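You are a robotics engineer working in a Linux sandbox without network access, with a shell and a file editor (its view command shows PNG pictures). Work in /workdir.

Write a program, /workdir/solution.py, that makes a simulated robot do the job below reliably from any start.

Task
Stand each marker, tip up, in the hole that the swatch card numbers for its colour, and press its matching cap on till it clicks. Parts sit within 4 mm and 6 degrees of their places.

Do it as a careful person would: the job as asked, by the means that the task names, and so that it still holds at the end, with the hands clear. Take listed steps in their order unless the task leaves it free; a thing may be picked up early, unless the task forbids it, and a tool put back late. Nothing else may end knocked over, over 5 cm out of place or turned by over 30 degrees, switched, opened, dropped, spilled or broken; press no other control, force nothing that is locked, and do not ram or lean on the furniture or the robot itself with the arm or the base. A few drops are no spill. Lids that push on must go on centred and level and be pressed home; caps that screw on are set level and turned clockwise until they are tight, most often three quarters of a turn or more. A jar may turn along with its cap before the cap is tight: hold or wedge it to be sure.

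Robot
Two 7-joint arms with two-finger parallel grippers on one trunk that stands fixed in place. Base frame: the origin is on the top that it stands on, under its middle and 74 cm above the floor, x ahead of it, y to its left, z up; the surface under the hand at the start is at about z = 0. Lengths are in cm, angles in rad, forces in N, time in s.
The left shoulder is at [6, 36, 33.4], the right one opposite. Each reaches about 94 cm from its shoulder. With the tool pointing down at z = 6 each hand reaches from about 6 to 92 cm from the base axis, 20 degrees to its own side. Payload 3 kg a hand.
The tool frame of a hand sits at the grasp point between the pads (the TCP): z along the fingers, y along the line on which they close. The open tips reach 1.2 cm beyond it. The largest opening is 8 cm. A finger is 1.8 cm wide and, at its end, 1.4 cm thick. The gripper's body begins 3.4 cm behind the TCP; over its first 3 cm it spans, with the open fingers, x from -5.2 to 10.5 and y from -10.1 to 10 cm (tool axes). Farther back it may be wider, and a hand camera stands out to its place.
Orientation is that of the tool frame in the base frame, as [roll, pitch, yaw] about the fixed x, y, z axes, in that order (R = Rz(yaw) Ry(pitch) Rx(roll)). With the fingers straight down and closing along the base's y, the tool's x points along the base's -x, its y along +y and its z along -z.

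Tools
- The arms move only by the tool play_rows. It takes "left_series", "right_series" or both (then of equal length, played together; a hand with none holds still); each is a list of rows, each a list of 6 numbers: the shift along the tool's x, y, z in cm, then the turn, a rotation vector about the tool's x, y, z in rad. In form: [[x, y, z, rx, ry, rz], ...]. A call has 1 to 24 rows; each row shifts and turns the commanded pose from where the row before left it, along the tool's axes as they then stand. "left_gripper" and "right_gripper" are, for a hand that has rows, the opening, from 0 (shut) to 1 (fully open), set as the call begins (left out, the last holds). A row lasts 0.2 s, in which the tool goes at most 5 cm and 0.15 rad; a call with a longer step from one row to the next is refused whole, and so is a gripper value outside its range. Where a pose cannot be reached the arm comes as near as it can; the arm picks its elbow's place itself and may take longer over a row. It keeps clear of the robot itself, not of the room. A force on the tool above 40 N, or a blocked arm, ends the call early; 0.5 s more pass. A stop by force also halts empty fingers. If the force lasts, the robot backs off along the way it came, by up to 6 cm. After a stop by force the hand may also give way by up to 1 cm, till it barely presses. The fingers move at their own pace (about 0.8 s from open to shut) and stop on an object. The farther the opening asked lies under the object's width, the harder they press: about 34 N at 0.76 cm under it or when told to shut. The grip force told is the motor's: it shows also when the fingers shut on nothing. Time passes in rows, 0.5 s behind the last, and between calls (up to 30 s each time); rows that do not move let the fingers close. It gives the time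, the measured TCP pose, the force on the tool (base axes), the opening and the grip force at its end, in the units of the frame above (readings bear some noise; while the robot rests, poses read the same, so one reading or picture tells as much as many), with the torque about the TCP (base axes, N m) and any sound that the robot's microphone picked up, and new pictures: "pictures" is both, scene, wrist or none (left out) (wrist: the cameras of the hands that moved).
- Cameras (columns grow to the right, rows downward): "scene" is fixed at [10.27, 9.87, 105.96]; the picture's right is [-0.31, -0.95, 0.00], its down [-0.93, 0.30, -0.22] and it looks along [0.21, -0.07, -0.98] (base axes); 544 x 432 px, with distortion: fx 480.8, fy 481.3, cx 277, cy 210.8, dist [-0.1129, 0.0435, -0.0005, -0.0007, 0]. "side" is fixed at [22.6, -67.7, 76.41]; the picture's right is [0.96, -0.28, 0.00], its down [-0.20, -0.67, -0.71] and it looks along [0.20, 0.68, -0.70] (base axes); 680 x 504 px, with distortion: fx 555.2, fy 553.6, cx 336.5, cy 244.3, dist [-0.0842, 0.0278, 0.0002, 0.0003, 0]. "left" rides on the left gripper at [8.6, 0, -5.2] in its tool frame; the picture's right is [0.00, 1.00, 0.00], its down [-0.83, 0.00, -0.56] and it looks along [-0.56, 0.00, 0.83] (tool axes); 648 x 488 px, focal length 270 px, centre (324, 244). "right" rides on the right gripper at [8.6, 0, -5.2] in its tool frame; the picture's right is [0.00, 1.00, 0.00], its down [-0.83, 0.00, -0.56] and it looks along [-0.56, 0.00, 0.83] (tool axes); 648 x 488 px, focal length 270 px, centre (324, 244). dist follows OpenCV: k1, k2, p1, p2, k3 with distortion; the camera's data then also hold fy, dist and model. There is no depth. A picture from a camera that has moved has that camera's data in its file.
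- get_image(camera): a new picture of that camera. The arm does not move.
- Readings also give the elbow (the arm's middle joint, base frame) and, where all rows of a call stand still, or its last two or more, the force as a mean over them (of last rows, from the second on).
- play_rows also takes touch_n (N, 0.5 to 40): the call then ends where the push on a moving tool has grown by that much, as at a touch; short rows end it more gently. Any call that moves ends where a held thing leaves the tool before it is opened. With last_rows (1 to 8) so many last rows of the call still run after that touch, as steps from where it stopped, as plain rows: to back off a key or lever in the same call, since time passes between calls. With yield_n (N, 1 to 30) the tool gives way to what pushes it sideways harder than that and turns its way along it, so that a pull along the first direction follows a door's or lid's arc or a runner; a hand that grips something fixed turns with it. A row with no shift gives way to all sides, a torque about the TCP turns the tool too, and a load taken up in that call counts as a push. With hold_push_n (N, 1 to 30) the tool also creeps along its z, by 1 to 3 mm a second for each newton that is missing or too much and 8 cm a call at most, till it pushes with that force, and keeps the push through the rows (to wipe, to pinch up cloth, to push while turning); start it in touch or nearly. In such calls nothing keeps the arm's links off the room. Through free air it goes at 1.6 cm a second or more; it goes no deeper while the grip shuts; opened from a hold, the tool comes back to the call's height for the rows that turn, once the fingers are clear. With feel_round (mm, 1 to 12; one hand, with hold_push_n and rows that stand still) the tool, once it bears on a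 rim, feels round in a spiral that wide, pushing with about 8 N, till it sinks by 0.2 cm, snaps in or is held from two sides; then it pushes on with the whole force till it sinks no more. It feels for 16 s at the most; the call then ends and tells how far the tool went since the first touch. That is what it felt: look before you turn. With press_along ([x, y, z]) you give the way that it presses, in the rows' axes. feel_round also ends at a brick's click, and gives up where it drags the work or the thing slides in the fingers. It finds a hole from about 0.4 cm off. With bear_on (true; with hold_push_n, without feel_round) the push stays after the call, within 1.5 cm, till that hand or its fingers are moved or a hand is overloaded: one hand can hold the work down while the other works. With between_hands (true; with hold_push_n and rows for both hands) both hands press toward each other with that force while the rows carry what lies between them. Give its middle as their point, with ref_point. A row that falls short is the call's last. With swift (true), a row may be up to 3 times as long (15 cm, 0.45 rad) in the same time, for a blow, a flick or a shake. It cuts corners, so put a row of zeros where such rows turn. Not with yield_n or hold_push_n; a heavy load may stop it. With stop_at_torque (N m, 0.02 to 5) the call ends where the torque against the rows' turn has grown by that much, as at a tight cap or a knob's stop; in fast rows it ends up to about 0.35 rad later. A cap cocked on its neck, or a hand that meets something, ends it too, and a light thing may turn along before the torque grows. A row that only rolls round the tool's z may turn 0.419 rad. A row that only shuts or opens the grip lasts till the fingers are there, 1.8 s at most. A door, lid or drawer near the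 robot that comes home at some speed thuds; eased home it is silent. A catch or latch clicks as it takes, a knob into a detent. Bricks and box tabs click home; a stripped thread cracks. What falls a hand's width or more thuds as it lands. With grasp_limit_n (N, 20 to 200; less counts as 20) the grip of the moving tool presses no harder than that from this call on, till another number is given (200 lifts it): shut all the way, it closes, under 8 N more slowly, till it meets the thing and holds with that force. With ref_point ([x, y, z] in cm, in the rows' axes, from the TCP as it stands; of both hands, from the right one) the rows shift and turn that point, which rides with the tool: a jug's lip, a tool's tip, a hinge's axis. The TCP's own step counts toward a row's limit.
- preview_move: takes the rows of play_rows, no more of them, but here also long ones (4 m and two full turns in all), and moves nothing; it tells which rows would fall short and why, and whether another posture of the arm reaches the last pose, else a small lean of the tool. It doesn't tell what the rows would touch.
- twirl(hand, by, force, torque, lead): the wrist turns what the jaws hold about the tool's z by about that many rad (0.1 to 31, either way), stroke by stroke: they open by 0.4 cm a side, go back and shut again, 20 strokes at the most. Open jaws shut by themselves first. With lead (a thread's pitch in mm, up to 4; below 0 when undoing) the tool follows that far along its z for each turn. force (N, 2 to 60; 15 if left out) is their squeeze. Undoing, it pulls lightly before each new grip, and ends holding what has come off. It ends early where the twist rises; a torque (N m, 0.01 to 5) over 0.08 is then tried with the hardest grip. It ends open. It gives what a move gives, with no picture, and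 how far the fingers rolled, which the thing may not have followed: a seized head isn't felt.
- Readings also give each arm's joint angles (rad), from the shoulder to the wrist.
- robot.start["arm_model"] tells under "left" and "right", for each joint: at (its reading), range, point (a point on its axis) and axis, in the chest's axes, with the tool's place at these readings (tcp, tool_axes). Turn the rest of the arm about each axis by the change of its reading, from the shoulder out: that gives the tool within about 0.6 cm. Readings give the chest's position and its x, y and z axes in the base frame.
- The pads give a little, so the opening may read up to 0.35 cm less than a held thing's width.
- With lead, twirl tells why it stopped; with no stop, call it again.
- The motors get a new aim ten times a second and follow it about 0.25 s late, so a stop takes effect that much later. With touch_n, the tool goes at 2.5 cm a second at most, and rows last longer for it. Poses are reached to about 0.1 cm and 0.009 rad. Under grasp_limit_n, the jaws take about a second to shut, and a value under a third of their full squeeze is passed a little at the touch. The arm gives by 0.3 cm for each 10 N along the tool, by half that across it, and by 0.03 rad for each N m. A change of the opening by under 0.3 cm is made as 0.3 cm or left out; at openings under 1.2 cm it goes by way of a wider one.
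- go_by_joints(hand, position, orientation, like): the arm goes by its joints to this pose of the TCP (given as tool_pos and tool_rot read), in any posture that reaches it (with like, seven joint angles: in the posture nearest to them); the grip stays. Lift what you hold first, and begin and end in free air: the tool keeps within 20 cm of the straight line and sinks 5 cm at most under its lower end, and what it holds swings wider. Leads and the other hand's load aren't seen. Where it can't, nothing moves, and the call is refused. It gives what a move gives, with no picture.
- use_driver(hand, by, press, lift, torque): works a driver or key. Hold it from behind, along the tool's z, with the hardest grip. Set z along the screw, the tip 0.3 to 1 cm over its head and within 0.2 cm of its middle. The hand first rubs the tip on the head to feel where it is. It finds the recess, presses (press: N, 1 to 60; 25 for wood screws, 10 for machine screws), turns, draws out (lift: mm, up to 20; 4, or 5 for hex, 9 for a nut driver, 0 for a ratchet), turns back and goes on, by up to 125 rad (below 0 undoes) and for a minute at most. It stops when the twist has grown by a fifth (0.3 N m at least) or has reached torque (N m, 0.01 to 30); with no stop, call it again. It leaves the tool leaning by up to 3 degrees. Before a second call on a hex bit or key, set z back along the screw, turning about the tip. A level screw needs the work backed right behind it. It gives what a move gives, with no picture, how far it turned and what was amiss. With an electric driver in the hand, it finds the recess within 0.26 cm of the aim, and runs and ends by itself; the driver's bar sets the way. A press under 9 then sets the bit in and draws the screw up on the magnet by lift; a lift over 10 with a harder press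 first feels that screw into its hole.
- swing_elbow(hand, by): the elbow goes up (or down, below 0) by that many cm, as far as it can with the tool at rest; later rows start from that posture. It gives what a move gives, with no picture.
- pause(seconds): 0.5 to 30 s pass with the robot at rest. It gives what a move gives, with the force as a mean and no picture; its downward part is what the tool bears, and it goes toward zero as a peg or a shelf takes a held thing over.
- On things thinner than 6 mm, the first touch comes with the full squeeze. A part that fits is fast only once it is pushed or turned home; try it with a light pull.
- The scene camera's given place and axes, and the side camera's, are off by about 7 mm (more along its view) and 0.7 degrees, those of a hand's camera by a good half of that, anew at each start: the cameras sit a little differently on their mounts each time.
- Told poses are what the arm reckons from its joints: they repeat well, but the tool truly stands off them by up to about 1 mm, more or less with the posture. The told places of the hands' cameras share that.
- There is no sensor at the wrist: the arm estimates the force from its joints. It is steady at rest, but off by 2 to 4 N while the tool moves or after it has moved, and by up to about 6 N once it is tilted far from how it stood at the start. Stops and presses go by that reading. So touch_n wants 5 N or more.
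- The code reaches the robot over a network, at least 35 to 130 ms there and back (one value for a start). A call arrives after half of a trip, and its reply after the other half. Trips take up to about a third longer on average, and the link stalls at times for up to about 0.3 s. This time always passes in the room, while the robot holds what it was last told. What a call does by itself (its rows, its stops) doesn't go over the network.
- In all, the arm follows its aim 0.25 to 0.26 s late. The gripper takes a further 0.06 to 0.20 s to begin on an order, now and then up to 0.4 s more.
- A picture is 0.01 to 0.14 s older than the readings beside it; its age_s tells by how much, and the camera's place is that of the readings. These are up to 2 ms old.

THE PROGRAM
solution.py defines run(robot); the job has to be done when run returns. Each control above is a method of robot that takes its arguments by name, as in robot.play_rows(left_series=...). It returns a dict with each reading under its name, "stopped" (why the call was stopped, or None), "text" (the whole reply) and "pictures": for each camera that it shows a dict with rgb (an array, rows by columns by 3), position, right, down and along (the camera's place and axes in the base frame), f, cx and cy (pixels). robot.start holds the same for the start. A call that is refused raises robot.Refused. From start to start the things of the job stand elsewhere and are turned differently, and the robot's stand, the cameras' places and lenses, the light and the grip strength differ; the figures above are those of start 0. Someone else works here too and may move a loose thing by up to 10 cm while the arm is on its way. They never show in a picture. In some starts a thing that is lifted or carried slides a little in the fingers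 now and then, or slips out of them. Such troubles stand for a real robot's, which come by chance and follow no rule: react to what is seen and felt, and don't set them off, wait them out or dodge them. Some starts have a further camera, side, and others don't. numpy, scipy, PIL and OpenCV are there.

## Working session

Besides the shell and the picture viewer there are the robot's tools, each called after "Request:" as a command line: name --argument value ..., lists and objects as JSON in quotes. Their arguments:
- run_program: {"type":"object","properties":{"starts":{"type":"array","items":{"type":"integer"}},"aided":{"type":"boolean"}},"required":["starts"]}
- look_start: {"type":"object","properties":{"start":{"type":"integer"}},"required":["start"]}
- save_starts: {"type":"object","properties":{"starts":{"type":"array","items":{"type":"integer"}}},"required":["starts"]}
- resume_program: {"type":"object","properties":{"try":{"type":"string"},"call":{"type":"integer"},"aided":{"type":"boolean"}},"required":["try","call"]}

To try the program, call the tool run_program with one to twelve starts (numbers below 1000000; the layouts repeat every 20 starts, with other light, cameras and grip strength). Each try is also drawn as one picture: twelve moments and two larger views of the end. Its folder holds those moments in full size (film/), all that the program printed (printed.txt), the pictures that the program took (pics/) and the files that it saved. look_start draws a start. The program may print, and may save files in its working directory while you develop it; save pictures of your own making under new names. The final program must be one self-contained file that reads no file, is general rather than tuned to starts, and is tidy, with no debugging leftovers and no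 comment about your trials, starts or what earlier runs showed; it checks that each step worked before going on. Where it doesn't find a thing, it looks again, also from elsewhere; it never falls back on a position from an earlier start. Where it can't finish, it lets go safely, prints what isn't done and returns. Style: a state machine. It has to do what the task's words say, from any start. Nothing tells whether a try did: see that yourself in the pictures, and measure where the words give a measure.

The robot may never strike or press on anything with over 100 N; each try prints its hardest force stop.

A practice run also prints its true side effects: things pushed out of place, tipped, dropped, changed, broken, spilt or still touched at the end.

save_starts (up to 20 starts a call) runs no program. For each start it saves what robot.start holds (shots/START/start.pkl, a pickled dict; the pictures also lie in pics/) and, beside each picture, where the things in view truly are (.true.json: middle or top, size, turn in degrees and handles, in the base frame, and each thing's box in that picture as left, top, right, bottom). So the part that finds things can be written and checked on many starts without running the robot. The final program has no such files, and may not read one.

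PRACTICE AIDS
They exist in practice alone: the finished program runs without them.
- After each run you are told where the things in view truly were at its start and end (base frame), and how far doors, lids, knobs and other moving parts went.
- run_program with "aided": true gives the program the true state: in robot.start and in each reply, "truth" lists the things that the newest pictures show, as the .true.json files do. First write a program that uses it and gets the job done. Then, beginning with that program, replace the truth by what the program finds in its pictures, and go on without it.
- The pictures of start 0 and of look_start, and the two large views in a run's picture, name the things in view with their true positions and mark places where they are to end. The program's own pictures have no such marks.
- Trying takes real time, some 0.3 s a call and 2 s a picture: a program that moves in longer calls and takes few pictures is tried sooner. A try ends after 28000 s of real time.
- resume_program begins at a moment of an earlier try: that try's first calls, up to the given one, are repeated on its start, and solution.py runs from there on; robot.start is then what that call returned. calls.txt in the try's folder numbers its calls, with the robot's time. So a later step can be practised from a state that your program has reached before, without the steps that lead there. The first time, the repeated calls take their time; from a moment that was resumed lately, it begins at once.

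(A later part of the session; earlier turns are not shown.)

View /workdir/dev/scenes0.png

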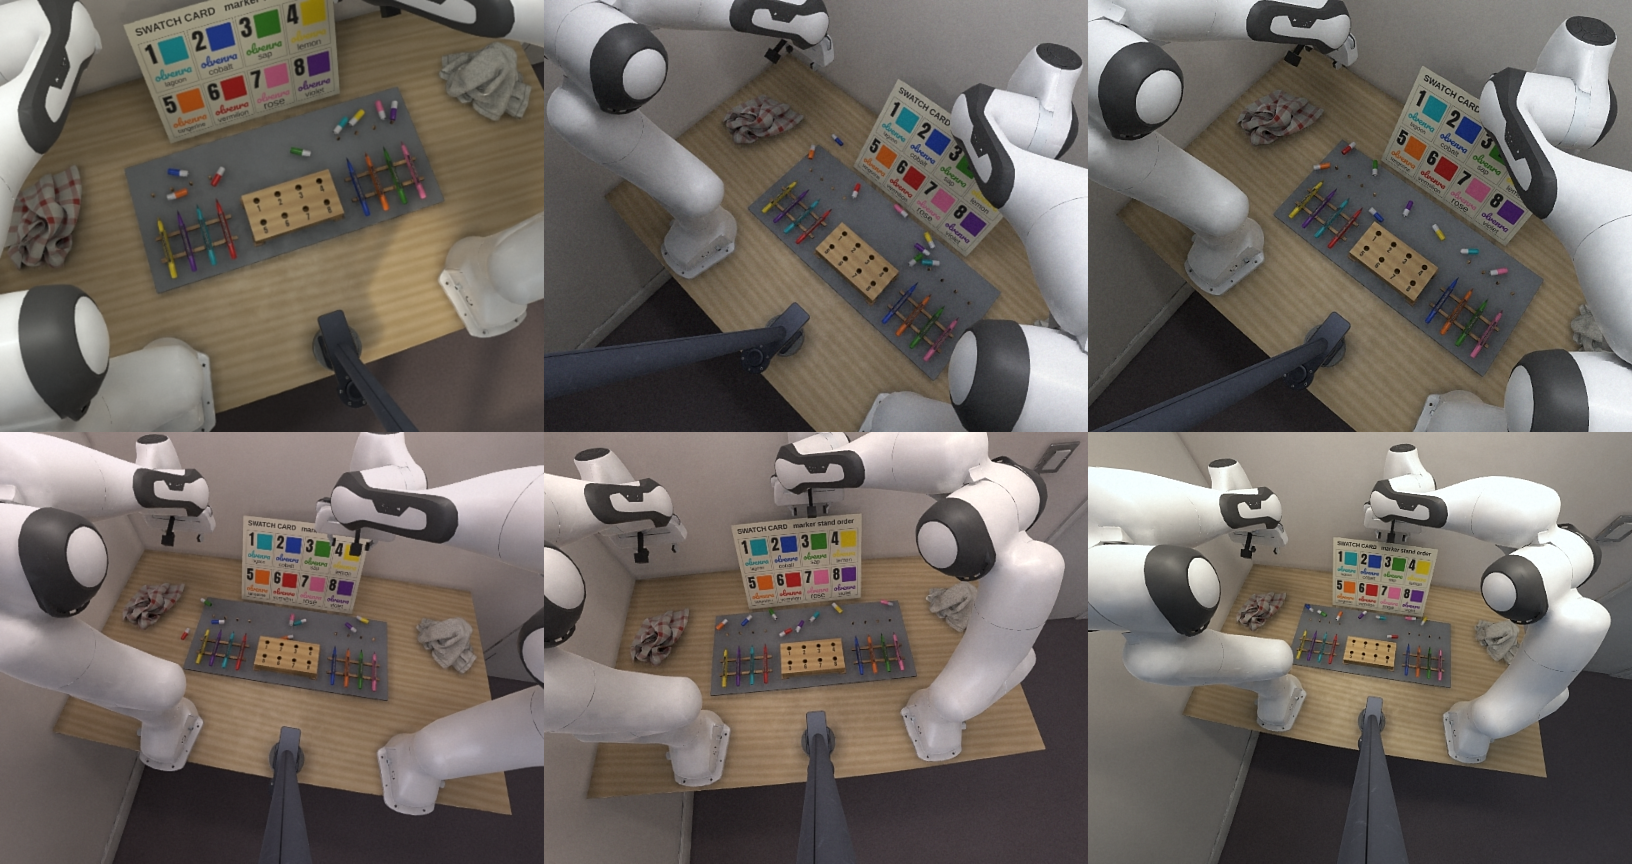

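View /workdir/dev/scenes6.png

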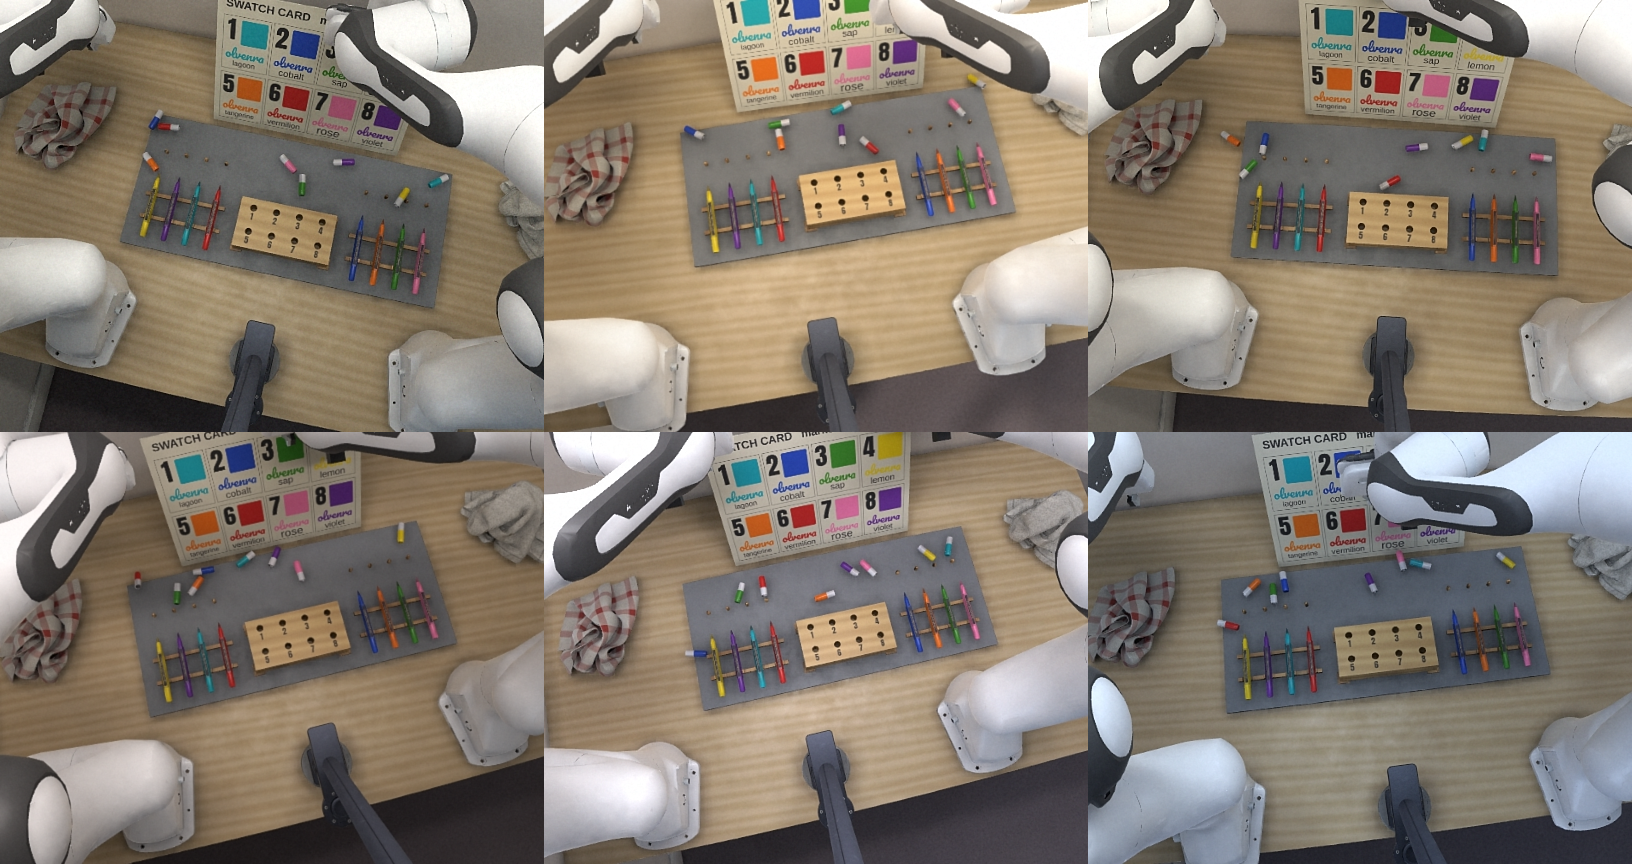

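View /workdir/dev/scenes12.png

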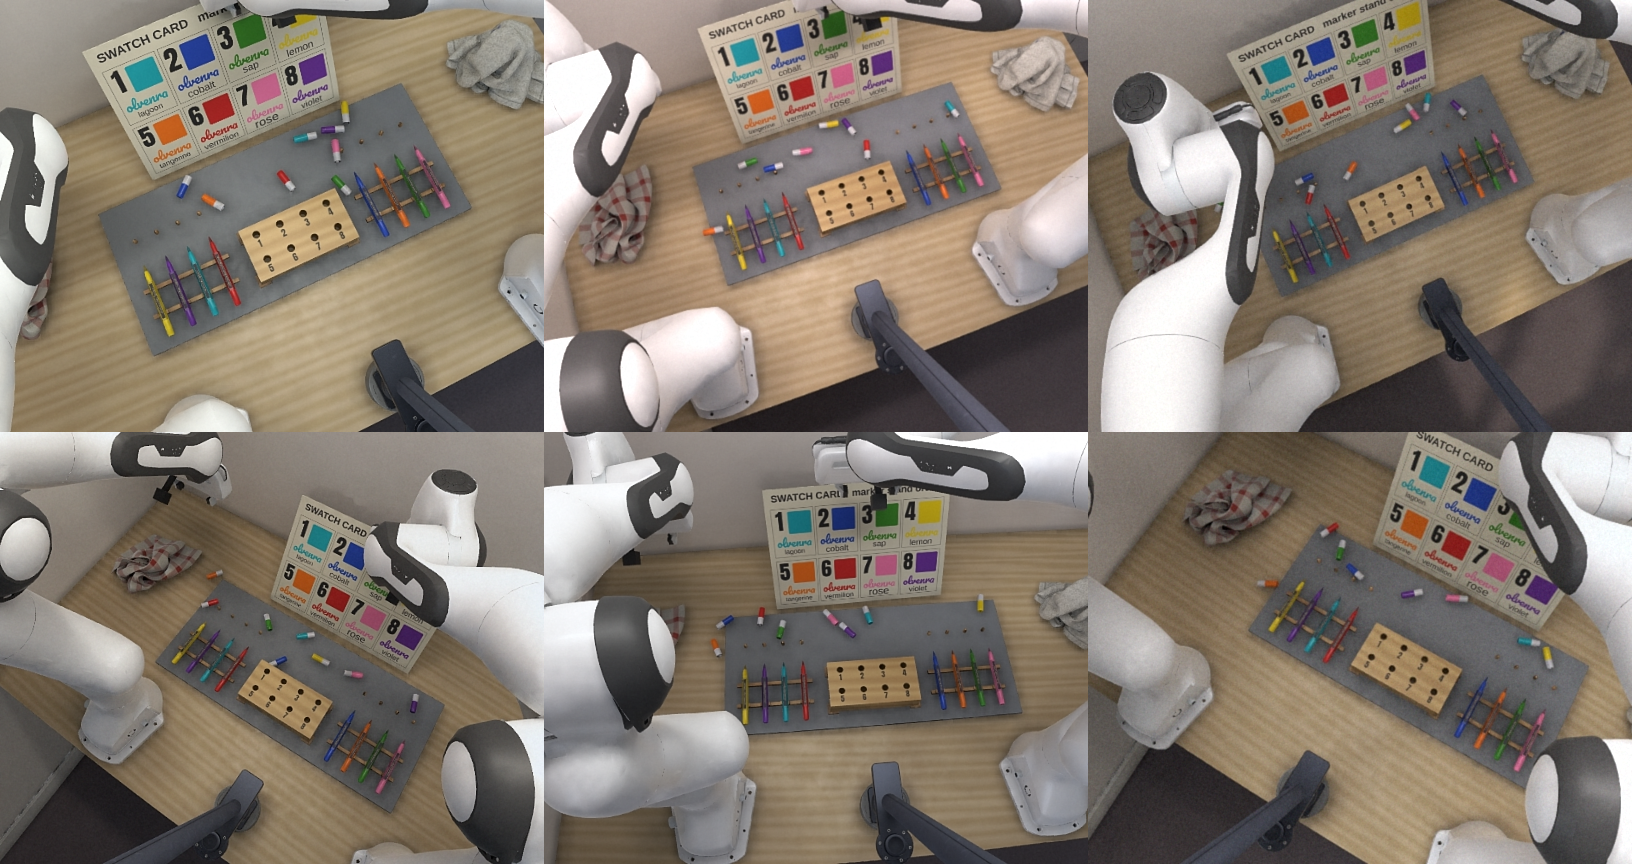

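```bash
cd /workdir; python3 -c "
import pickle, json
for i in range(20):
    s=pickle.load(open(f'shots/{i}/start.pkl','rb'))
    print('==',i,s['left_tool_pos'],s['right_tool_pos'],list(s['pictures']), s['chest position'], s['pictures']['scene']['position'], s['pictures']['left']['f'])
    t=json.load(open(f'shots/{i}/pics/000_scene.true.json'))['things']
    print('  M',[(x['centre'][0],x['centre'][1],x['yaw']) for x in t if 'broad' in x['name']], set(tuple(x['size']) for x in t), set(x['centre'][2] for x in t))
    print('  C',[(x['centre'][0],x['centre'][1],x['yaw']) for x in t if 'cap' in x['name']], set(x['name'] for x in t))
"
```

```text
== 0 [60.03, 34.18, 33.75] [58.77, -21.63, 34.22] ['scene', 'right', 'left', 'side'] [0.02, 0.0, 33.41] [ 10.27   9.87 105.96] 269.5
  M [(31.6, 19.5, 90.0), (31.6, -16.0, 90.0), (31.6, -25.0, 90.0), (31.6, 28.5, 90.0), (31.6, -20.5, 90.0), (31.6, 15.0, 90.0), (31.6, -29.5, 90.0), (31.6, 24.0, 90.0)] {(1.4, 1.2, 14.3), (1.4, 1.4, 4.6)} {1.8, 2.5}
  C [(46.7, -17.5, -137.0), (47.3, 21.6, -18.0), (43.4, -6.5, -23.0), (47.4, -21.7, -142.0), (42.4, 23.1, -170.0), (43.6, 13.2, 52.0), (47.6, -27.9, -85.0), (46.5, -30.9, 71.0)] {'broad marker', 'marker cap'}
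== 1 [51.59, 43.05, 28.1] [55.07, -9.97, 33.52] ['scene', 'right', 'left', 'side'] [0.01, -0.0, 33.41] [  1.08 -14.36 101.38] 269.5
  M [(26.6, 19.5, 90.0), (26.6, -16.0, 90.0), (26.6, -25.0, 90.0), (26.6, 28.5, 90.0), (26.6, -20.5, 90.0), (26.6, 15.0, 90.0), (26.6, -29.5, 90.0), (26.6, 24.0, 90.0)] {(1.4, 1.2, 14.3), (1.4, 1.4, 4.6)} {0.7, 1.8, 2.5}
  C [(40.5, -15.1, -142.0), (52.8, 30.4, 173.0), (38.4, -11.7, 82.0), (45.5, -11.1, -27.0), (43.6, 32.6, 123.0), (43.0, 14.0, -68.0), (47.0, 0.5, -3.0), (42.0, -11.2, 2.0)] {'broad marker', 'marker cap'}
== 2 [51.7, 41.66, 26.81] [53.57, -8.8, 36.34] ['scene', 'right', 'left', 'side'] [0.0, 0.0, 33.39] [  2.07 -10.01 103.14] 269.5
  M [(26.6, 19.5, 90.0), (26.6, -16.0, 90.0), (26.6, -25.0, 90.0), (26.6, 28.5, 90.0), (26.6, -20.5, 90.0), (26.6, 15.0, 90.0), (26.6, -29.5, 90.0), (26.6, 24.0, 90.0)] {(1.4, 1.2, 14.3), (1.4, 1.4, 4.6)} {1.8, 2.5}
  C [(41.4, -14.5, -137.0), (34.5, 10.9, 177.0), (45.5, 19.8, -47.0), (40.8, -5.1, 166.0), (36.6, 32.0, -123.0), (45.9, 29.7, 87.0), (41.5, -23.5, -126.0), (41.2, 5.3, -71.0)] {'broad marker', 'marker cap'}
== 3 [54.01, 39.95, 29.1] [51.5, -8.45, 35.73] ['scene', 'right', 'left', 'side'] [-0.01, 0.01, 33.4] [-9.22  1.06 88.76] 269.5
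  M [(31.6, 24.5, 90.0), (31.7, -11.0, 90.0), (31.7, -20.0, 90.0), (31.6, 33.5, 90.0), (31.7, -15.5, 90.0), (31.6, 20.0, 90.0), (31.7, -24.5, 90.0), (31.6, 29.0, 90.0)] {(1.4, 1.2, 14.3), (1.4, 1.4, 4.6)} {0.7, 1.8, 2.5}
  C [(46.4, 2.2, 30.0), (41.8, 31.3, 11.0), (49.5, 37.9, 156.0), (51.4, -20.1, 160.0), (39.2, 5.9, 25.0), (35.5, 41.8, -105.0), (46.9, 5.2, -89.0), (47.4, -16.1, -37.0)] {'broad marker', 'marker cap'}
== 4 [55.22, 42.16, 28.07] [63.11, -3.68, 30.9] ['scene', 'right', 'left', 'side'] [-0.01, -0.01, 33.41] [-9.5  -0.66 88.46] 269.5
  M [(26.6, 19.5, 90.0), (26.6, -16.0, 90.0), (26.6, -25.0, 90.0), (26.6, 28.5, 90.0), (26.6, -20.5, 90.0), (26.6, 15.0, 90.0), (26.6, -29.5, 90.0), (26.6, 24.0, 90.0)] {(1.4, 1.2, 14.3), (1.4, 1.4, 4.6)} {1.8, 2.5}
  C [(42.8, -2.6, -127.0), (43.8, 21.7, 55.0), (45.4, 12.2, -59.0), (45.7, -11.2, 132.0), (43.1, 30.6, 53.0), (37.5, 7.9, -147.0), (46.1, -29.8, -20.0), (39.5, 2.9, -116.0)] {'broad marker', 'marker cap'}
== 5 [48.19, 46.83, 31.97] [60.95, 2.26, 32.51] ['scene', 'right', 'left', 'side'] [-0.0, 0.01, 33.39] [-9.57  1.   88.43] 269.5
  M [(26.6, 24.5, 90.0), (26.6, -11.0, 90.0), (26.6, -20.0, 90.0), (26.6, 33.5, 90.0), (26.6, -15.5, 90.0), (26.6, 20.0, 90.0), (26.6, -24.5, 90.0), (26.6, 29.0, 90.0)] {(1.4, 1.2, 14.3), (1.4, 1.4, 4.6)} {1.8, 2.5}
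  C [(44.7, 2.3, 179.0), (44.8, 35.3, -33.0), (42.9, 28.9, 156.0), (46.2, -17.1, -115.0), (42.8, 20.9, -104.0), (36.1, -3.9, -173.0), (46.6, -11.0, 4.0), (45.0, 10.7, 56.0)] {'broad marker', 'marker cap'}
== 6 [47.32, 43.77, 28.71] [54.98, -10.55, 28.67] ['scene', 'right', 'left', 'side'] [0.03, -0.0, 33.39] [  5.69  -1.85 107.74] 269.5
  M [(26.6, 19.5, 90.0), (26.6, -16.0, 90.0), (26.6, -25.0, 90.0), (26.6, 28.5, 90.0), (26.6, -20.5, 90.0), (26.6, 15.0, 90.0), (26.6, -29.5, 90.0), (26.6, 24.0, 90.0)] {(1.4, 1.2, 14.3), (1.4, 1.4, 4.6)} {1.8, 2.5}
  C [(44.9, -31.3, 39.0), (45.7, 32.8, 74.0), (37.7, -2.1, 99.0), (39.6, -23.9, 66.0), (35.9, 31.3, 140.0), (44.7, 29.5, 6.0), (41.7, 1.8, 142.0), (44.7, -10.1, -167.0)] {'broad marker', 'marker cap'}
== 7 [56.53, 27.61, 31.64] [49.68, -25.08, 32.93] ['scene', 'right', 'left', 'side'] [0.0, -0.01, 33.41] [  1.48   1.43 105.81] 269.5
  M [(31.6, 9.5, 90.0), (31.6, -26.0, 90.0), (31.6, -35.0, 90.0), (31.6, 18.5, 90.0), (31.6, -30.5, 90.0), (31.6, 5.0, 90.0), (31.6, -39.5, 90.0), (31.6, 14.0, 90.0)] {(1.4, 1.2, 14.3), (1.4, 1.4, 4.6)} {1.8, 2.5, 1.4}
  C [(51.8, -12.1, 20.0), (51.6, 20.2, -39.0), (50.4, 1.8, 2.0), (53.6, -43.7, -62.0), (46.7, 2.1, 92.0), (42.1, -16.5, 126.0), (47.7, -37.4, -62.0), (45.5, -11.2, -96.0)] {'broad marker', 'marker cap'}
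== 8 [49.96, 40.25, 27.19] [61.36, -0.51, 28.75] ['scene', 'right', 'left', 'side'] [0.02, 0.01, 33.4] [  6.74   3.93 102.47] 269.5
  M [(26.6, 19.5, 90.0), (26.6, -16.0, 90.0), (26.6, -25.0, 90.0), (26.6, 28.5, 90.0), (26.6, -20.5, 90.0), (26.6, 15.0, 90.0), (26.6, -29.5, 90.0), (26.6, 24.0, 90.0)] {(1.4, 1.2, 14.3), (1.4, 1.4, 4.6)} {0.7, 1.8, 2.5}
  C [(45.6, -18.3, 79.0), (42.1, 28.8, -96.0), (36.3, 31.6, -127.0), (44.9, -13.8, -147.0), (43.2, 36.6, -30.0), (35.0, 1.4, -147.0), (42.6, -30.8, -4.0), (43.2, -4.0, 10.0)] {'broad marker', 'marker cap'}
== 9 [49.91, 30.79, 31.91] [55.01, -10.32, 30.14] ['scene', 'right', 'left', 'side'] [0.01, 0.01, 33.4] [  4.7    8.56 101.3 ] 269.5
  M [(26.6, 19.5, 90.0), (26.6, -16.0, 90.0), (26.6, -25.0, 90.0), (26.6, 28.5, 90.0), (26.6, -20.5, 90.0), (26.6, 15.0, 90.0), (26.6, -29.5, 90.0), (26.6, 24.0, 90.0)] {(1.4, 1.2, 14.3), (1.4, 1.4, 4.6)} {1.8, 2.5, 1.6}
  C [(46.8, 6.2, 27.0), (46.4, 15.8, 177.0), (42.5, 22.6, 77.0), (44.9, -29.6, 71.0), (43.3, 18.2, -136.0), (48.0, 30.7, -3.0), (41.3, -4.8, -86.0), (45.9, -0.3, -124.0)] {'broad marker', 'marker cap'}
== 10 [52.58, 13.26, 35.9] [60.06, -31.17, 28.06] ['scene', 'right', 'left', 'side'] [0.02, 0.02, 33.41] [  6.41   0.26 100.58] 269.5
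  M [(26.6, 9.5, 90.0), (26.7, -26.0, 90.0), (26.7, -35.0, 90.0), (26.6, 18.5, 90.0), (26.7, -30.5, 90.0), (26.6, 5.0, 90.0), (26.7, -39.5, 90.0), (26.6, 14.0, 90.0)] {(1.4, 1.2, 14.3), (1.4, 1.4, 4.6)} {1.8, 2.5}
  C [(42.7, -39.6, 67.0), (30.3, 22.7, -14.0), (42.0, 10.6, 64.0), (42.2, -34.0, 126.0), (37.0, -8.2, 7.0), (42.4, 5.1, -92.0), (41.4, -19.5, -58.0), (42.1, -15.3, -49.0)] {'broad marker', 'marker cap'}
== 11 [53.72, 44.64, 33.07] [52.58, -4.84, 26.61] ['scene', 'right', 'left', 'side'] [-0.02, 0.01, 33.4] [  0.66   6.78 106.71] 269.5
  M [(31.6, 19.5, 90.0), (31.6, -16.0, 90.0), (31.6, -25.0, 90.0), (31.6, 28.5, 90.0), (31.6, -20.5, 90.0), (31.6, 15.0, 90.0), (31.6, -29.5, 90.0), (31.6, 24.0, 90.0)] {(1.4, 1.2, 14.3), (1.4, 1.4, 4.6)} {1.8, 2.5}
  C [(50.3, -10.8, -22.0), (49.8, 19.4, 96.0), (47.3, 21.9, -89.0), (49.0, -29.9, 131.0), (49.4, 26.5, -138.0), (41.3, 32.0, 158.0), (51.6, -6.8, -83.0), (47.2, 0.5, -75.0)] {'broad marker', 'marker cap'}
== 12 [51.87, 42.7, 27.5] [66.45, -4.45, 26.36] ['scene', 'right', 'left', 'side'] [-0.0, 0.0, 33.39] [ 14.8   15.81 100.74] 269.5
  M [(31.6, 24.5, 90.0), (31.7, -11.0, 90.0), (31.7, -20.0, 90.0), (31.6, 33.5, 90.0), (31.7, -15.5, 90.0), (31.6, 20.0, 90.0), (31.7, -24.5, 90.0), (31.6, 29.0, 90.0)] {(1.4, 1.2, 14.3), (1.4, 1.4, 4.6)} {1.8, 2.5}
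  C [(49.5, -5.5, -3.0), (50.2, 20.7, 51.0), (37.4, -7.7, -66.0), (51.0, -15.3, -101.0), (44.8, 16.7, -47.0), (42.8, 1.8, -70.0), (44.3, -9.9, -101.0), (48.7, -11.3, -13.0)] {'broad marker', 'marker cap'}
== 13 [48.85, 33.85, 30.87] [52.44, -11.7, 35.81] ['scene', 'right', 'left', 'side'] [-0.0, -0.0, 33.4] [  2.66   9.91 103.46] 269.5
  M [(26.6, 14.5, 90.0), (26.7, -21.0, 90.0), (26.7, -30.0, 90.0), (26.6, 23.5, 90.0), (26.7, -25.5, 90.0), (26.6, 10.0, 90.0), (26.7, -34.5, 90.0), (26.6, 19.0, 90.0)] {(1.4, 1.2, 14.3), (1.4, 1.4, 4.6)} {1.8, 2.5}
  C [(40.2, -36.0, -77.0), (40.4, 10.1, -3.0), (43.4, 15.5, -178.0), (46.3, -6.0, 169.0), (30.5, 27.9, -5.0), (37.2, -12.4, -107.0), (41.8, 2.3, 170.0), (44.2, -10.3, -75.0)] {'broad marker', 'marker cap'}
== 14 [48.21, 27.8, 29.75] [59.56, -27.17, 33.45] ['scene', 'right', 'left', 'side'] [-0.02, 0.0, 33.39] [ 21.2    9.9  109.01] 269.5
  M [(26.6, 19.5, 90.0), (26.6, -16.0, 90.0), (26.6, -25.0, 90.0), (26.6, 28.5, 90.0), (26.6, -20.5, 90.0), (26.6, 15.0, 90.0), (26.6, -29.5, 90.0), (26.6, 24.0, 90.0)] {(1.4, 1.2, 14.3), (1.4, 1.4, 4.6)} {0.7, 1.8, 2.5}
  C [(46.3, -18.2, -124.0), (41.2, 16.9, -178.0), (44.6, 38.2, 43.0), (43.3, -10.0, -172.0), (38.5, 6.0, -143.0), (37.2, 17.2, 52.0), (45.6, -13.8, 102.0), (42.0, -24.7, -69.0)] {'broad marker', 'marker cap'}
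== 15 [50.22, 44.64, 28.82] [55.55, -6.62, 26.47] ['scene', 'right', 'left', 'side'] [0.01, -0.01, 33.41] [ 0.47 -9.69 99.15] 269.5
  M [(26.6, 24.5, 90.0), (26.6, -11.0, 90.0), (26.6, -20.0, 90.0), (26.6, 33.5, 90.0), (26.6, -15.5, 90.0), (26.6, 20.0, 90.0), (26.6, -24.5, 90.0), (26.6, 29.0, 90.0)] {(1.4, 1.2, 14.3), (1.4, 1.4, 4.6)} {0.7, 1.8, 2.5}
  C [(44.5, 9.6, 41.0), (34.4, 11.6, 59.0), (42.5, 19.9, 136.0), (40.8, 2.7, 3.0), (47.5, 41.5, -124.0), (38.8, 36.4, -127.0), (41.9, -6.2, -157.0), (43.2, -22.6, 104.0)] {'broad marker', 'marker cap'}
== 16 [50.93, 43.82, 28.92] [53.24, -0.1, 36.47] ['scene', 'right', 'left', 'side'] [0.02, 0.0, 33.4] [ -9.14  12.57 102.71] 269.5
  M [(26.6, 19.5, 90.0), (26.6, -16.0, 90.0), (26.6, -25.0, 90.0), (26.6, 28.5, 90.0), (26.6, -20.5, 90.0), (26.6, 15.0, 90.0), (26.6, -29.5, 90.0), (26.6, 24.0, 90.0)] {(1.4, 1.2, 14.3), (1.4, 1.4, 4.6)} {0.7, 1.8, 2.5}
  C [(45.0, -1.6, 102.0), (45.8, 33.6, -146.0), (42.6, 19.8, 74.0), (46.2, -30.5, 76.0), (39.5, 35.8, 111.0), (46.7, 24.6, -98.0), (45.1, 7.5, 126.0), (41.3, 3.7, 130.0)] {'broad marker', 'marker cap'}
== 17 [58.65, 35.51, 29.29] [59.66, -14.76, 32.72] ['scene', 'right', 'left', 'side'] [-0.01, -0.02, 33.41] [  7.06 -11.25 104.37] 269.5
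  M [(31.6, 14.5, 90.0), (31.6, -21.0, 90.0), (31.6, -30.0, 90.0), (31.6, 23.5, 90.0), (31.6, -25.5, 90.0), (31.6, 10.0, 90.0), (31.6, -34.5, 90.0), (31.6, 19.0, 90.0)] {(1.4, 1.2, 14.3), (1.4, 1.4, 4.6)} {1.8, 2.5, 1.3}
  C [(50.3, -25.4, 20.0), (45.7, 15.1, -15.0), (48.6, 20.6, 107.0), (49.2, -30.6, -52.0), (33.8, 30.6, 14.0), (51.8, 25.5, -112.0), (51.4, -7.4, 26.0), (47.4, 1.7, 42.0)] {'broad marker', 'marker cap'}
== 18 [52.26, 42.11, 31.81] [54.32, -13.74, 33.79] ['scene', 'right', 'left', 'side'] [0.0, -0.0, 33.4] [  3.84  19.51 105.3 ] 269.5
  M [(26.6, 19.5, 90.0), (26.6, -16.0, 90.0), (26.6, -25.0, 90.0), (26.6, 28.5, 90.0), (26.6, -20.5, 90.0), (26.6, 15.0, 90.0), (26.6, -29.5, 90.0), (26.6, 24.0, 90.0)] {(1.4, 1.2, 14.3), (1.4, 1.4, 4.6)} {1.8, 2.5, 1.5}
  C [(44.5, -7.0, 170.0), (34.8, 2.0, 36.0), (29.7, 31.9, -162.0), (42.6, -2.4, -166.0), (44.9, 27.5, 167.0), (35.5, 34.3, 120.0), (46.1, -20.8, 103.0), (43.4, 5.1, 164.0)] {'broad marker', 'marker cap'}
== 19 [50.31, 27.49, 32.57] [60.2, -27.2, 28.98] ['scene', 'right', 'left', 'side'] [-0.01, -0.0, 33.38] [ 26.63   0.67 107.56] 269.5
  M [(31.6, 14.5, 90.0), (31.6, -21.0, 90.0), (31.6, -30.0, 90.0), (31.6, 23.5, 90.0), (31.6, -25.5, 90.0), (31.6, 10.0, 90.0), (31.6, -34.5, 90.0), (31.6, 19.0, 90.0)] {(1.4, 1.2, 14.3), (1.4, 1.4, 4.6)} {0.7, 1.8, 2.5, 1.4}
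  C [(46.3, 4.4, 176.0), (50.2, 13.1, -167.0), (29.6, 30.7, 109.0), (53.4, -33.8, -68.0), (39.8, 0.2, 119.0), (35.0, 27.2, -172.0), (45.8, -26.2, 123.0), (50.4, 6.6, 57.0)] {'broad marker', 'marker cap'}
```

```bash
cd /workdir; cat > dev/base.py <<'EOF'
import numpy as np, pickle, time
from scipy.spatial.transform import Rotation as Rot
def rpy2R(r): return Rot.from_euler('xyz', r).as_matrix()
def R2rpy(R): return Rot.from_matrix(R).as_euler('xyz')
def tool_R(az, tilt):
    """az: heading (deg) of tool +x (camera side) when upright; tilt>0: the camera side rises"""
    a=np.radians(az); t=np.radians(tilt)
    h=np.array([np.cos(a),np.sin(a),0.]); up=np.array([0,0,1.])
    x=h*np.cos(t)+up*np.sin(t); z=h*np.sin(t)-up*np.cos(t)
    return np.column_stack([x,np.cross(z,x),z])
class B:
    def __init__(s, robot):
        s.r=robot; s.last=robot.start; s.log=[]
        s.st=dict(robot.start)
    def upd(s,rep):
        s.last=rep; s.st.update(rep); return rep
    def pose(s,h): return np.array(s.st[h+'_tool_pos'],float), rpy2R(s.st[h+'_tool_rot'])
    def rows(s,h,p,R,step=4.5,turn=0.14):
        p0,R0=s.pose(h); p=np.array(p,float)
        rv=Rot.from_matrix(R0.T@R).as_rotvec()
        n=int(max(1,np.ceil(np.linalg.norm(p-p0)/step),np.ceil(np.linalg.norm(rv)/turn)))
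        out=[];Rc=R0
        for i in range(n):
            out.append([*map(float,Rc.T@(p-p0)/n),*map(float,rv/n)])
            Rc=Rc@Rot.from_rotvec(rv/n).as_matrix()
        return out
    def go(s,h,p,R,step=4.5,turn=0.14,grip=None,**kw):
        rows=s.rows(h,p,R,step,turn)
        for i in range(0,len(rows),24):
            a={h+'_series':rows[i:i+24]}
            if grip is not None: a[h+'_gripper']=grip
            rep=s.upd(s.r.play_rows(**a,**kw))
            if rep['stopped']: print('STOPPED',rep['stopped']); break
        pp,RR=s.pose(h)
        print(h,'err',np.round(pp-p,2),np.round(Rot.from_matrix(RR@R.T).as_rotvec(),3),'q',s.st[h+'_joint angles'],'F',s.st[h+'_contact_force'],'w',s.st[h+'_width'])
        return rep
    def pic(s,c,tag=''):
        rep=s.r.get_image(camera=c)
        d=dict(rep['pictures'][c]); d['cam']=c; d['tag']=tag; d['truth']=rep.get('truth')
        d['state']={k:v for k,v in s.st.items() if k not in('pictures','truth','arm_model')}
        s.log.append(d); return d
    def save(s,name='log.pkl'):
        pickle.dump(s.log,open(name,'wb'))
EOF
cat > dev/e1.py <<'EOF'
def run(robot):
    b=B(robot)
    b.go('right',[35,-35,30],tool_R(180,0))
    b.go('left',[35,20,25],tool_R(180,0))
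    print(b.last['text']); print(b.last.keys())
    b.pic('left')
    b.go('left',[33,22,14],tool_R(180,-30)); b.pic('left')
    b.go('left',[38,22,8],tool_R(180,0)); b.pic('left')
    b.go('left',[46,20,8],tool_R(180,0)); b.pic('left')
    b.go('left',[35,10,20],tool_R(180,0))
    b.go('left',[28,0,14],tool_R(180,-30)); b.pic('left')
    b.go('left',[32,0,12],tool_R(180,0)); b.pic('left')
    b.go('left',[35,0,30],tool_R(180,0)); b.pic('left')
    b.go('left',[35,0,30],tool_R(180,-30)); b.pic('left')
    print(b.r.get_image(camera='scene')['text'])
    b.pic('side')
    b.save()
EOF
cat dev/base.py dev/e1.py > solution.py
```

```text
(no output)
```

Request:
run_program --starts '[0]' --aided true

```text
start 0: the program ran to its end; ended at 20 s after 20 calls; force stops 0; side effects: none; picture: runs/002_start0/film.png
truly, at the start (base frame, cm): broad marker middle [31.6, 19.5, 2.5], turned 90.0 degrees; broad marker middle [31.6, -16.0, 2.5], turned 90.0 degrees; broad marker middle [31.6, -25.0, 2.5], turned 90.0 degrees; broad marker middle [31.6, 28.5, 2.5], turned 90.0 degrees; broad marker middle [31.6, -20.5, 2.5], turned 90.0 degrees; broad marker middle [31.6, 15.0, 2.5], turned 90.0 degrees; broad marker middle [31.6, -29.5, 2.5], turned 90.0 degrees; broad marker middle [31.6, 24.0, 2.5], turned 90.0 degrees; marker cap middle [46.7, -17.5, 1.8], turned -137.0 degrees; marker cap middle [47.3, 21.6, 1.8], turned -18.0 degrees; marker cap middle [43.4, -6.5, 1.8], turned -23.0 degrees; marker cap middle [47.4, -21.7, 1.8], turned -142.0 degrees; marker cap middle [42.4, 23.1, 1.8], turned -170.0 degrees; marker cap middle [43.6, 13.2, 1.8], turned 52.0 degrees; marker cap middle [47.6, -27.9, 1.8], turned -85.0 degrees; marker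 cap middle [46.5, -30.9, 1.8], turned 71.0 degrees
truly, at the end (base frame, cm): broad marker middle [31.6, 19.5, 2.5], turned 90.0 degrees; broad marker middle [31.6, -16.0, 2.5], turned 90.0 degrees; broad marker middle [31.6, -25.0, 2.5], turned 90.0 degrees; broad marker middle [31.6, 28.5, 2.5], turned 90.0 degrees; broad marker middle [31.6, -20.5, 2.5], turned 90.0 degrees; broad marker middle [31.6, 15.0, 2.5], turned 90.0 degrees; broad marker middle [31.6, -29.5, 2.5], turned 90.0 degrees; broad marker middle [31.6, 24.0, 2.5], turned 90.0 degrees; marker cap middle [46.7, -17.5, 1.8], turned -137.0 degrees; marker cap middle [47.3, 21.6, 1.8], turned -18.0 degrees; marker cap middle [43.4, -6.5, 1.8], turned -23.0 degrees; marker cap middle [47.4, -21.7, 1.8], turned -142.0 degrees; marker cap middle [42.4, 23.1, 1.8], turned -170.0 degrees; marker cap middle [43.6, 13.2, 1.8], turned 52.0 degrees; marker cap middle [47.6, -27.9, 1.8], turned -85.0 degrees; marker cap middle [46.5, -30.9, 1.8], turned 71.0 degrees
.03 0.  ] [ 0.002 -0.003 -0.002] q [0.082, -0.833, -0.047, 2.875, -0.038, 1.094, 0.07] F [0.9, 1.8, -1.2] w 7.99
left err [-0.04  0.07  0.05] [-0.    -0.003  0.001] q [0.278, -0.592, 0.246, 2.852, 0.176, 0.873, 0.37] F [0.8, 0.7, 0.6] w 7.99
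t: 4.4
left_tool_pos: [34.96, 20.07, 25.05]
left_tool_rot: [3.142, 0.003, -3.141]
left_contact_force: [0.8, 0.7, 0.6]
left_moment: [0.0, 0.21, 0.01]
left_width: 7.99
left_gripper_force: 0.0
left_joint angles: [0.278, -0.592, 0.246, 2.852, 0.176, 0.873, 0.37]
left_elbow: [-5.12, 37.12, 64.09]
right_tool_pos: [35.01, -34.97, 29.99]
right_tool_rot: [3.14, 0.002, 3.14]
right_contact_force: [0.3, 2.0, -2.1]
right_moment: [-0.45, 0.05, 0.1]
right_width: 7.99
right_gripper_force: 0.0
right_joint angles: [0.082, -0.831, -0.047, 2.875, -0.038, 1.096, 0.07]
right_elbow: [-11.71, -37.91, 60.81]
left joints allow a turn about the tool's z of: [4.887, -2.269]
chest position: [0.01, 0.0, 33.41]
chest axes: [[1.0, 0.0001, 0.0], [-0.0001, 1.0, 0.0], [0.0, 0.0, 1.0]]
dict_keys(['stopped', 'text', 't', 'left_tool_pos', 'left_tool_rot', 'left_contact_force', 'left_moment', 'left_width', 'left_gripper_force', 'left_joint angles', 'left_elbow', 'right_tool_pos', 'right_tool_rot', 'right_contact_force', 'right_moment', 'right_width', 'right_gripper_force', 'right_joint angles', 'right_elbow', "left joints allow a turn about the tool's z of", 'chest position', 'chest axes', 'truth', 'pictures'])
left err [ 0.73 -0.68  3.66] [-0.002  0.183  0.003] q [-0.368, -1.442, 1.487, 3.032, 1.569, 1.124, -0.283] F [0.7, -1.2, 1.4] w 7.99
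left err [-0.06 -0.15  0.29] [-0.003 -0.01  -0.002] q [-0.995, -0.955, 1.737, 2.747, 1.457, 0.937, -0.517] F [-1.9, -1.1, 0.8] w 7.99
left err [0.01 0.13 0.06] [ 0.006  0.002 -0.002] q [-1.274, -1.016, 1.813, 2.496, 1.381, 0.995, -0.501] F [-1.9, 0.1, -0.2] w 7.99
left err [-0.07 -0.1  -0.04] [ 0.002 -0.005  0.   ] q [-0.588, -1.047, 1.358, 2.635, 1.126, 1.21, -0.058] F [-0.6, -0.8, -0.4] w 7.99
left err [-0.02 -0.    0.06] [-0.    -0.002  0.003] q [-0.339, -0.778, 1.789, 2.723, 0.885, 0.298, 0.684] F [0.3, -0.6, 1.7] w 7.99
left err [ 0.08  0.05 -0.01] [-0.004  0.005 -0.007] q [-0.843, -0.456, 1.887, 2.531, 0.813, 0.623, 0.361] F [-1.5, 0.1, 0.2] w 7.99
left err [-0.13 -0.02 -0.04] [-0.001 -0.007  0.006] q [-0.339, -0.565, 1.148, 2.374, 0.578, 1.094, 0.459] F [-0.2, 0.7, -1.5] w 7.99
left err [ 0.06 -0.01  0.04] [0.001 0.006 0.002] q [-0.225, -0.874, 1.241, 2.588, 0.641, 0.672, 0.536] F [-2.4, -0.7, -2.0] w 7.99
taken
```

```bash
cd /workdir; ls -R runs/002_start0; cat runs/002_start0/calls.txt; head -3 runs/002_start0/printed.txt
```

```text
runs/002_start0:
calls.txt
film
film.png
log.pkl
pics
printed.txt
solution.py

runs/002_start0/film:
00_0s.png
01_0s.png
02_7s.png
03_7s.png
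04_14s.png
05_14s.png
06_20s.png
07_20s.png
08_20s.png
09_20s.png
10_20s.png
11_20s.png

runs/002_start0/pics:
000_left.json
000_left.png
000_right.json
000_right.png
000_scene.json
000_scene.png
000_side.json
000_side.png
003_left.json
003_left.png
006_left.json
006_left.png
008_left.json
008_left.png
010_left.json
010_left.png
014_left.json
014_left.png
016_left.json
016_left.png
018_left.json
018_left.png
020_left.json
020_left.png
022_scene.json
022_scene.png
023_side.json
023_side.png
1 2.2 s play_rows
2 4.4 s play_rows
3 4.5 s get_image
4 7.3 s play_rows
5 7.5 s get_image
6 9.2 s play_rows
7 9.3 s get_image
8 10.4 s play_rows
9 10.5 s get_image
10 12.2 s play_rows
11 14.5 s play_rows
12 14.6 s get_image
13 16.1 s play_rows
14 16.2 s get_image
15 17.8 s play_rows
16 17.9 s get_image
17 19.4 s play_rows
18 19.5 s get_image
19 19.7 s get_image
20 19.8 s get_image
right err [0.01 0.03 0.  ] [ 0.002 -0.003 -0.002] q [0.082, -0.833, -0.047, 2.875, -0.038, 1.094, 0.07] F [0.9, 1.8, -1.2] w 7.99
left err [-0.04  0.07  0.05] [-0.    -0.003  0.001] q [0.278, -0.592, 0.246, 2.852, 0.176, 0.873, 0.37] F [0.8, 0.7, 0.6] w 7.99
t: 4.4
```

View /workdir/runs/002_start0/film.png

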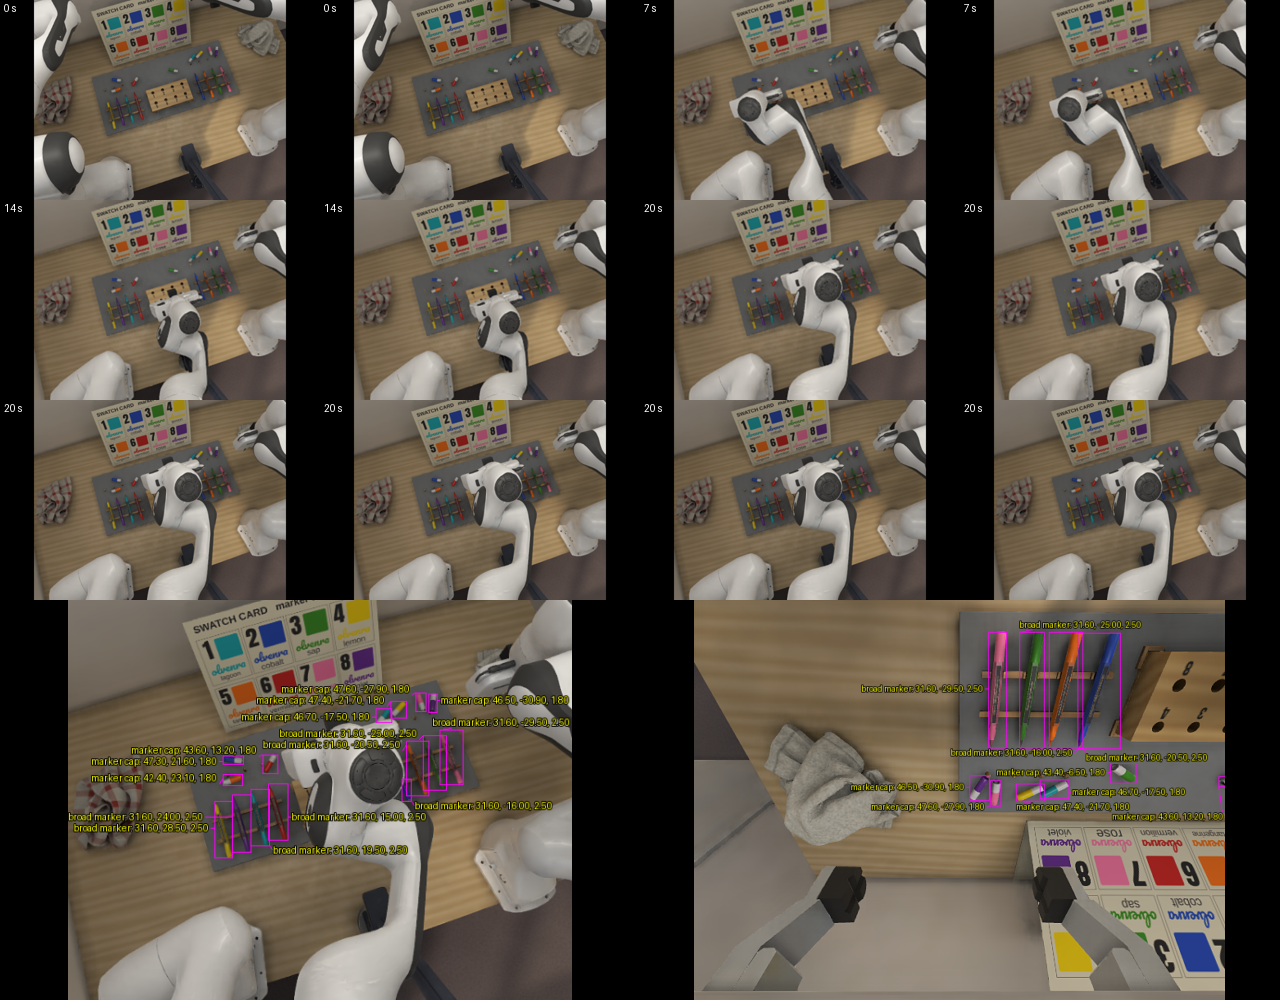

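```bash
cd /workdir; cat > dev/mont.py <<'EOF'
import sys, cv2, numpy as np
def mont(files,out,cols=2,scale=1.0):
    ims=[cv2.imread(f) if isinstance(f,str) else f for f in files]
    h=max(i.shape[0] for i in ims); w=max(i.shape[1] for i in ims)
    ims=[cv2.copyMakeBorder(i,0,h-i.shape[0],0,w-i.shape[1],cv2.BORDER_CONSTANT) for i in ims]
    for i,f in zip(ims,files):
        if isinstance(f,str): cv2.putText(i,f.split('/')[-1],(5,15),0,0.5,(0,255,255),1)
    while len(ims)%cols: ims.append(np.zeros_like(ims[0]))
    m=np.vstack([np.hstack(ims[i:i+cols]) for i in range(0,len(ims),cols)])
    if scale!=1: m=cv2.resize(m,None,fx=scale,fy=scale,interpolation=cv2.INTER_AREA if scale<1 else cv2.INTER_CUBIC)
    cv2.imwrite(out,m)
if __name__=='__main__':
    mont(sys.argv[4:],sys.argv[1],int(sys.argv[2]),float(sys.argv[3]))
EOF
P=runs/002_start0/pics; python3 dev/mont.py dev/m1.png 2 1.3 $P/003_left.png $P/008_left.png $P/010_left.png $P/016_left.png; python3 dev/mont.py dev/m2.png 2 1.3 $P/018_left.png $P/014_left.png $P/020_left.png $P/023_side.png
```

```text
(no output)
```

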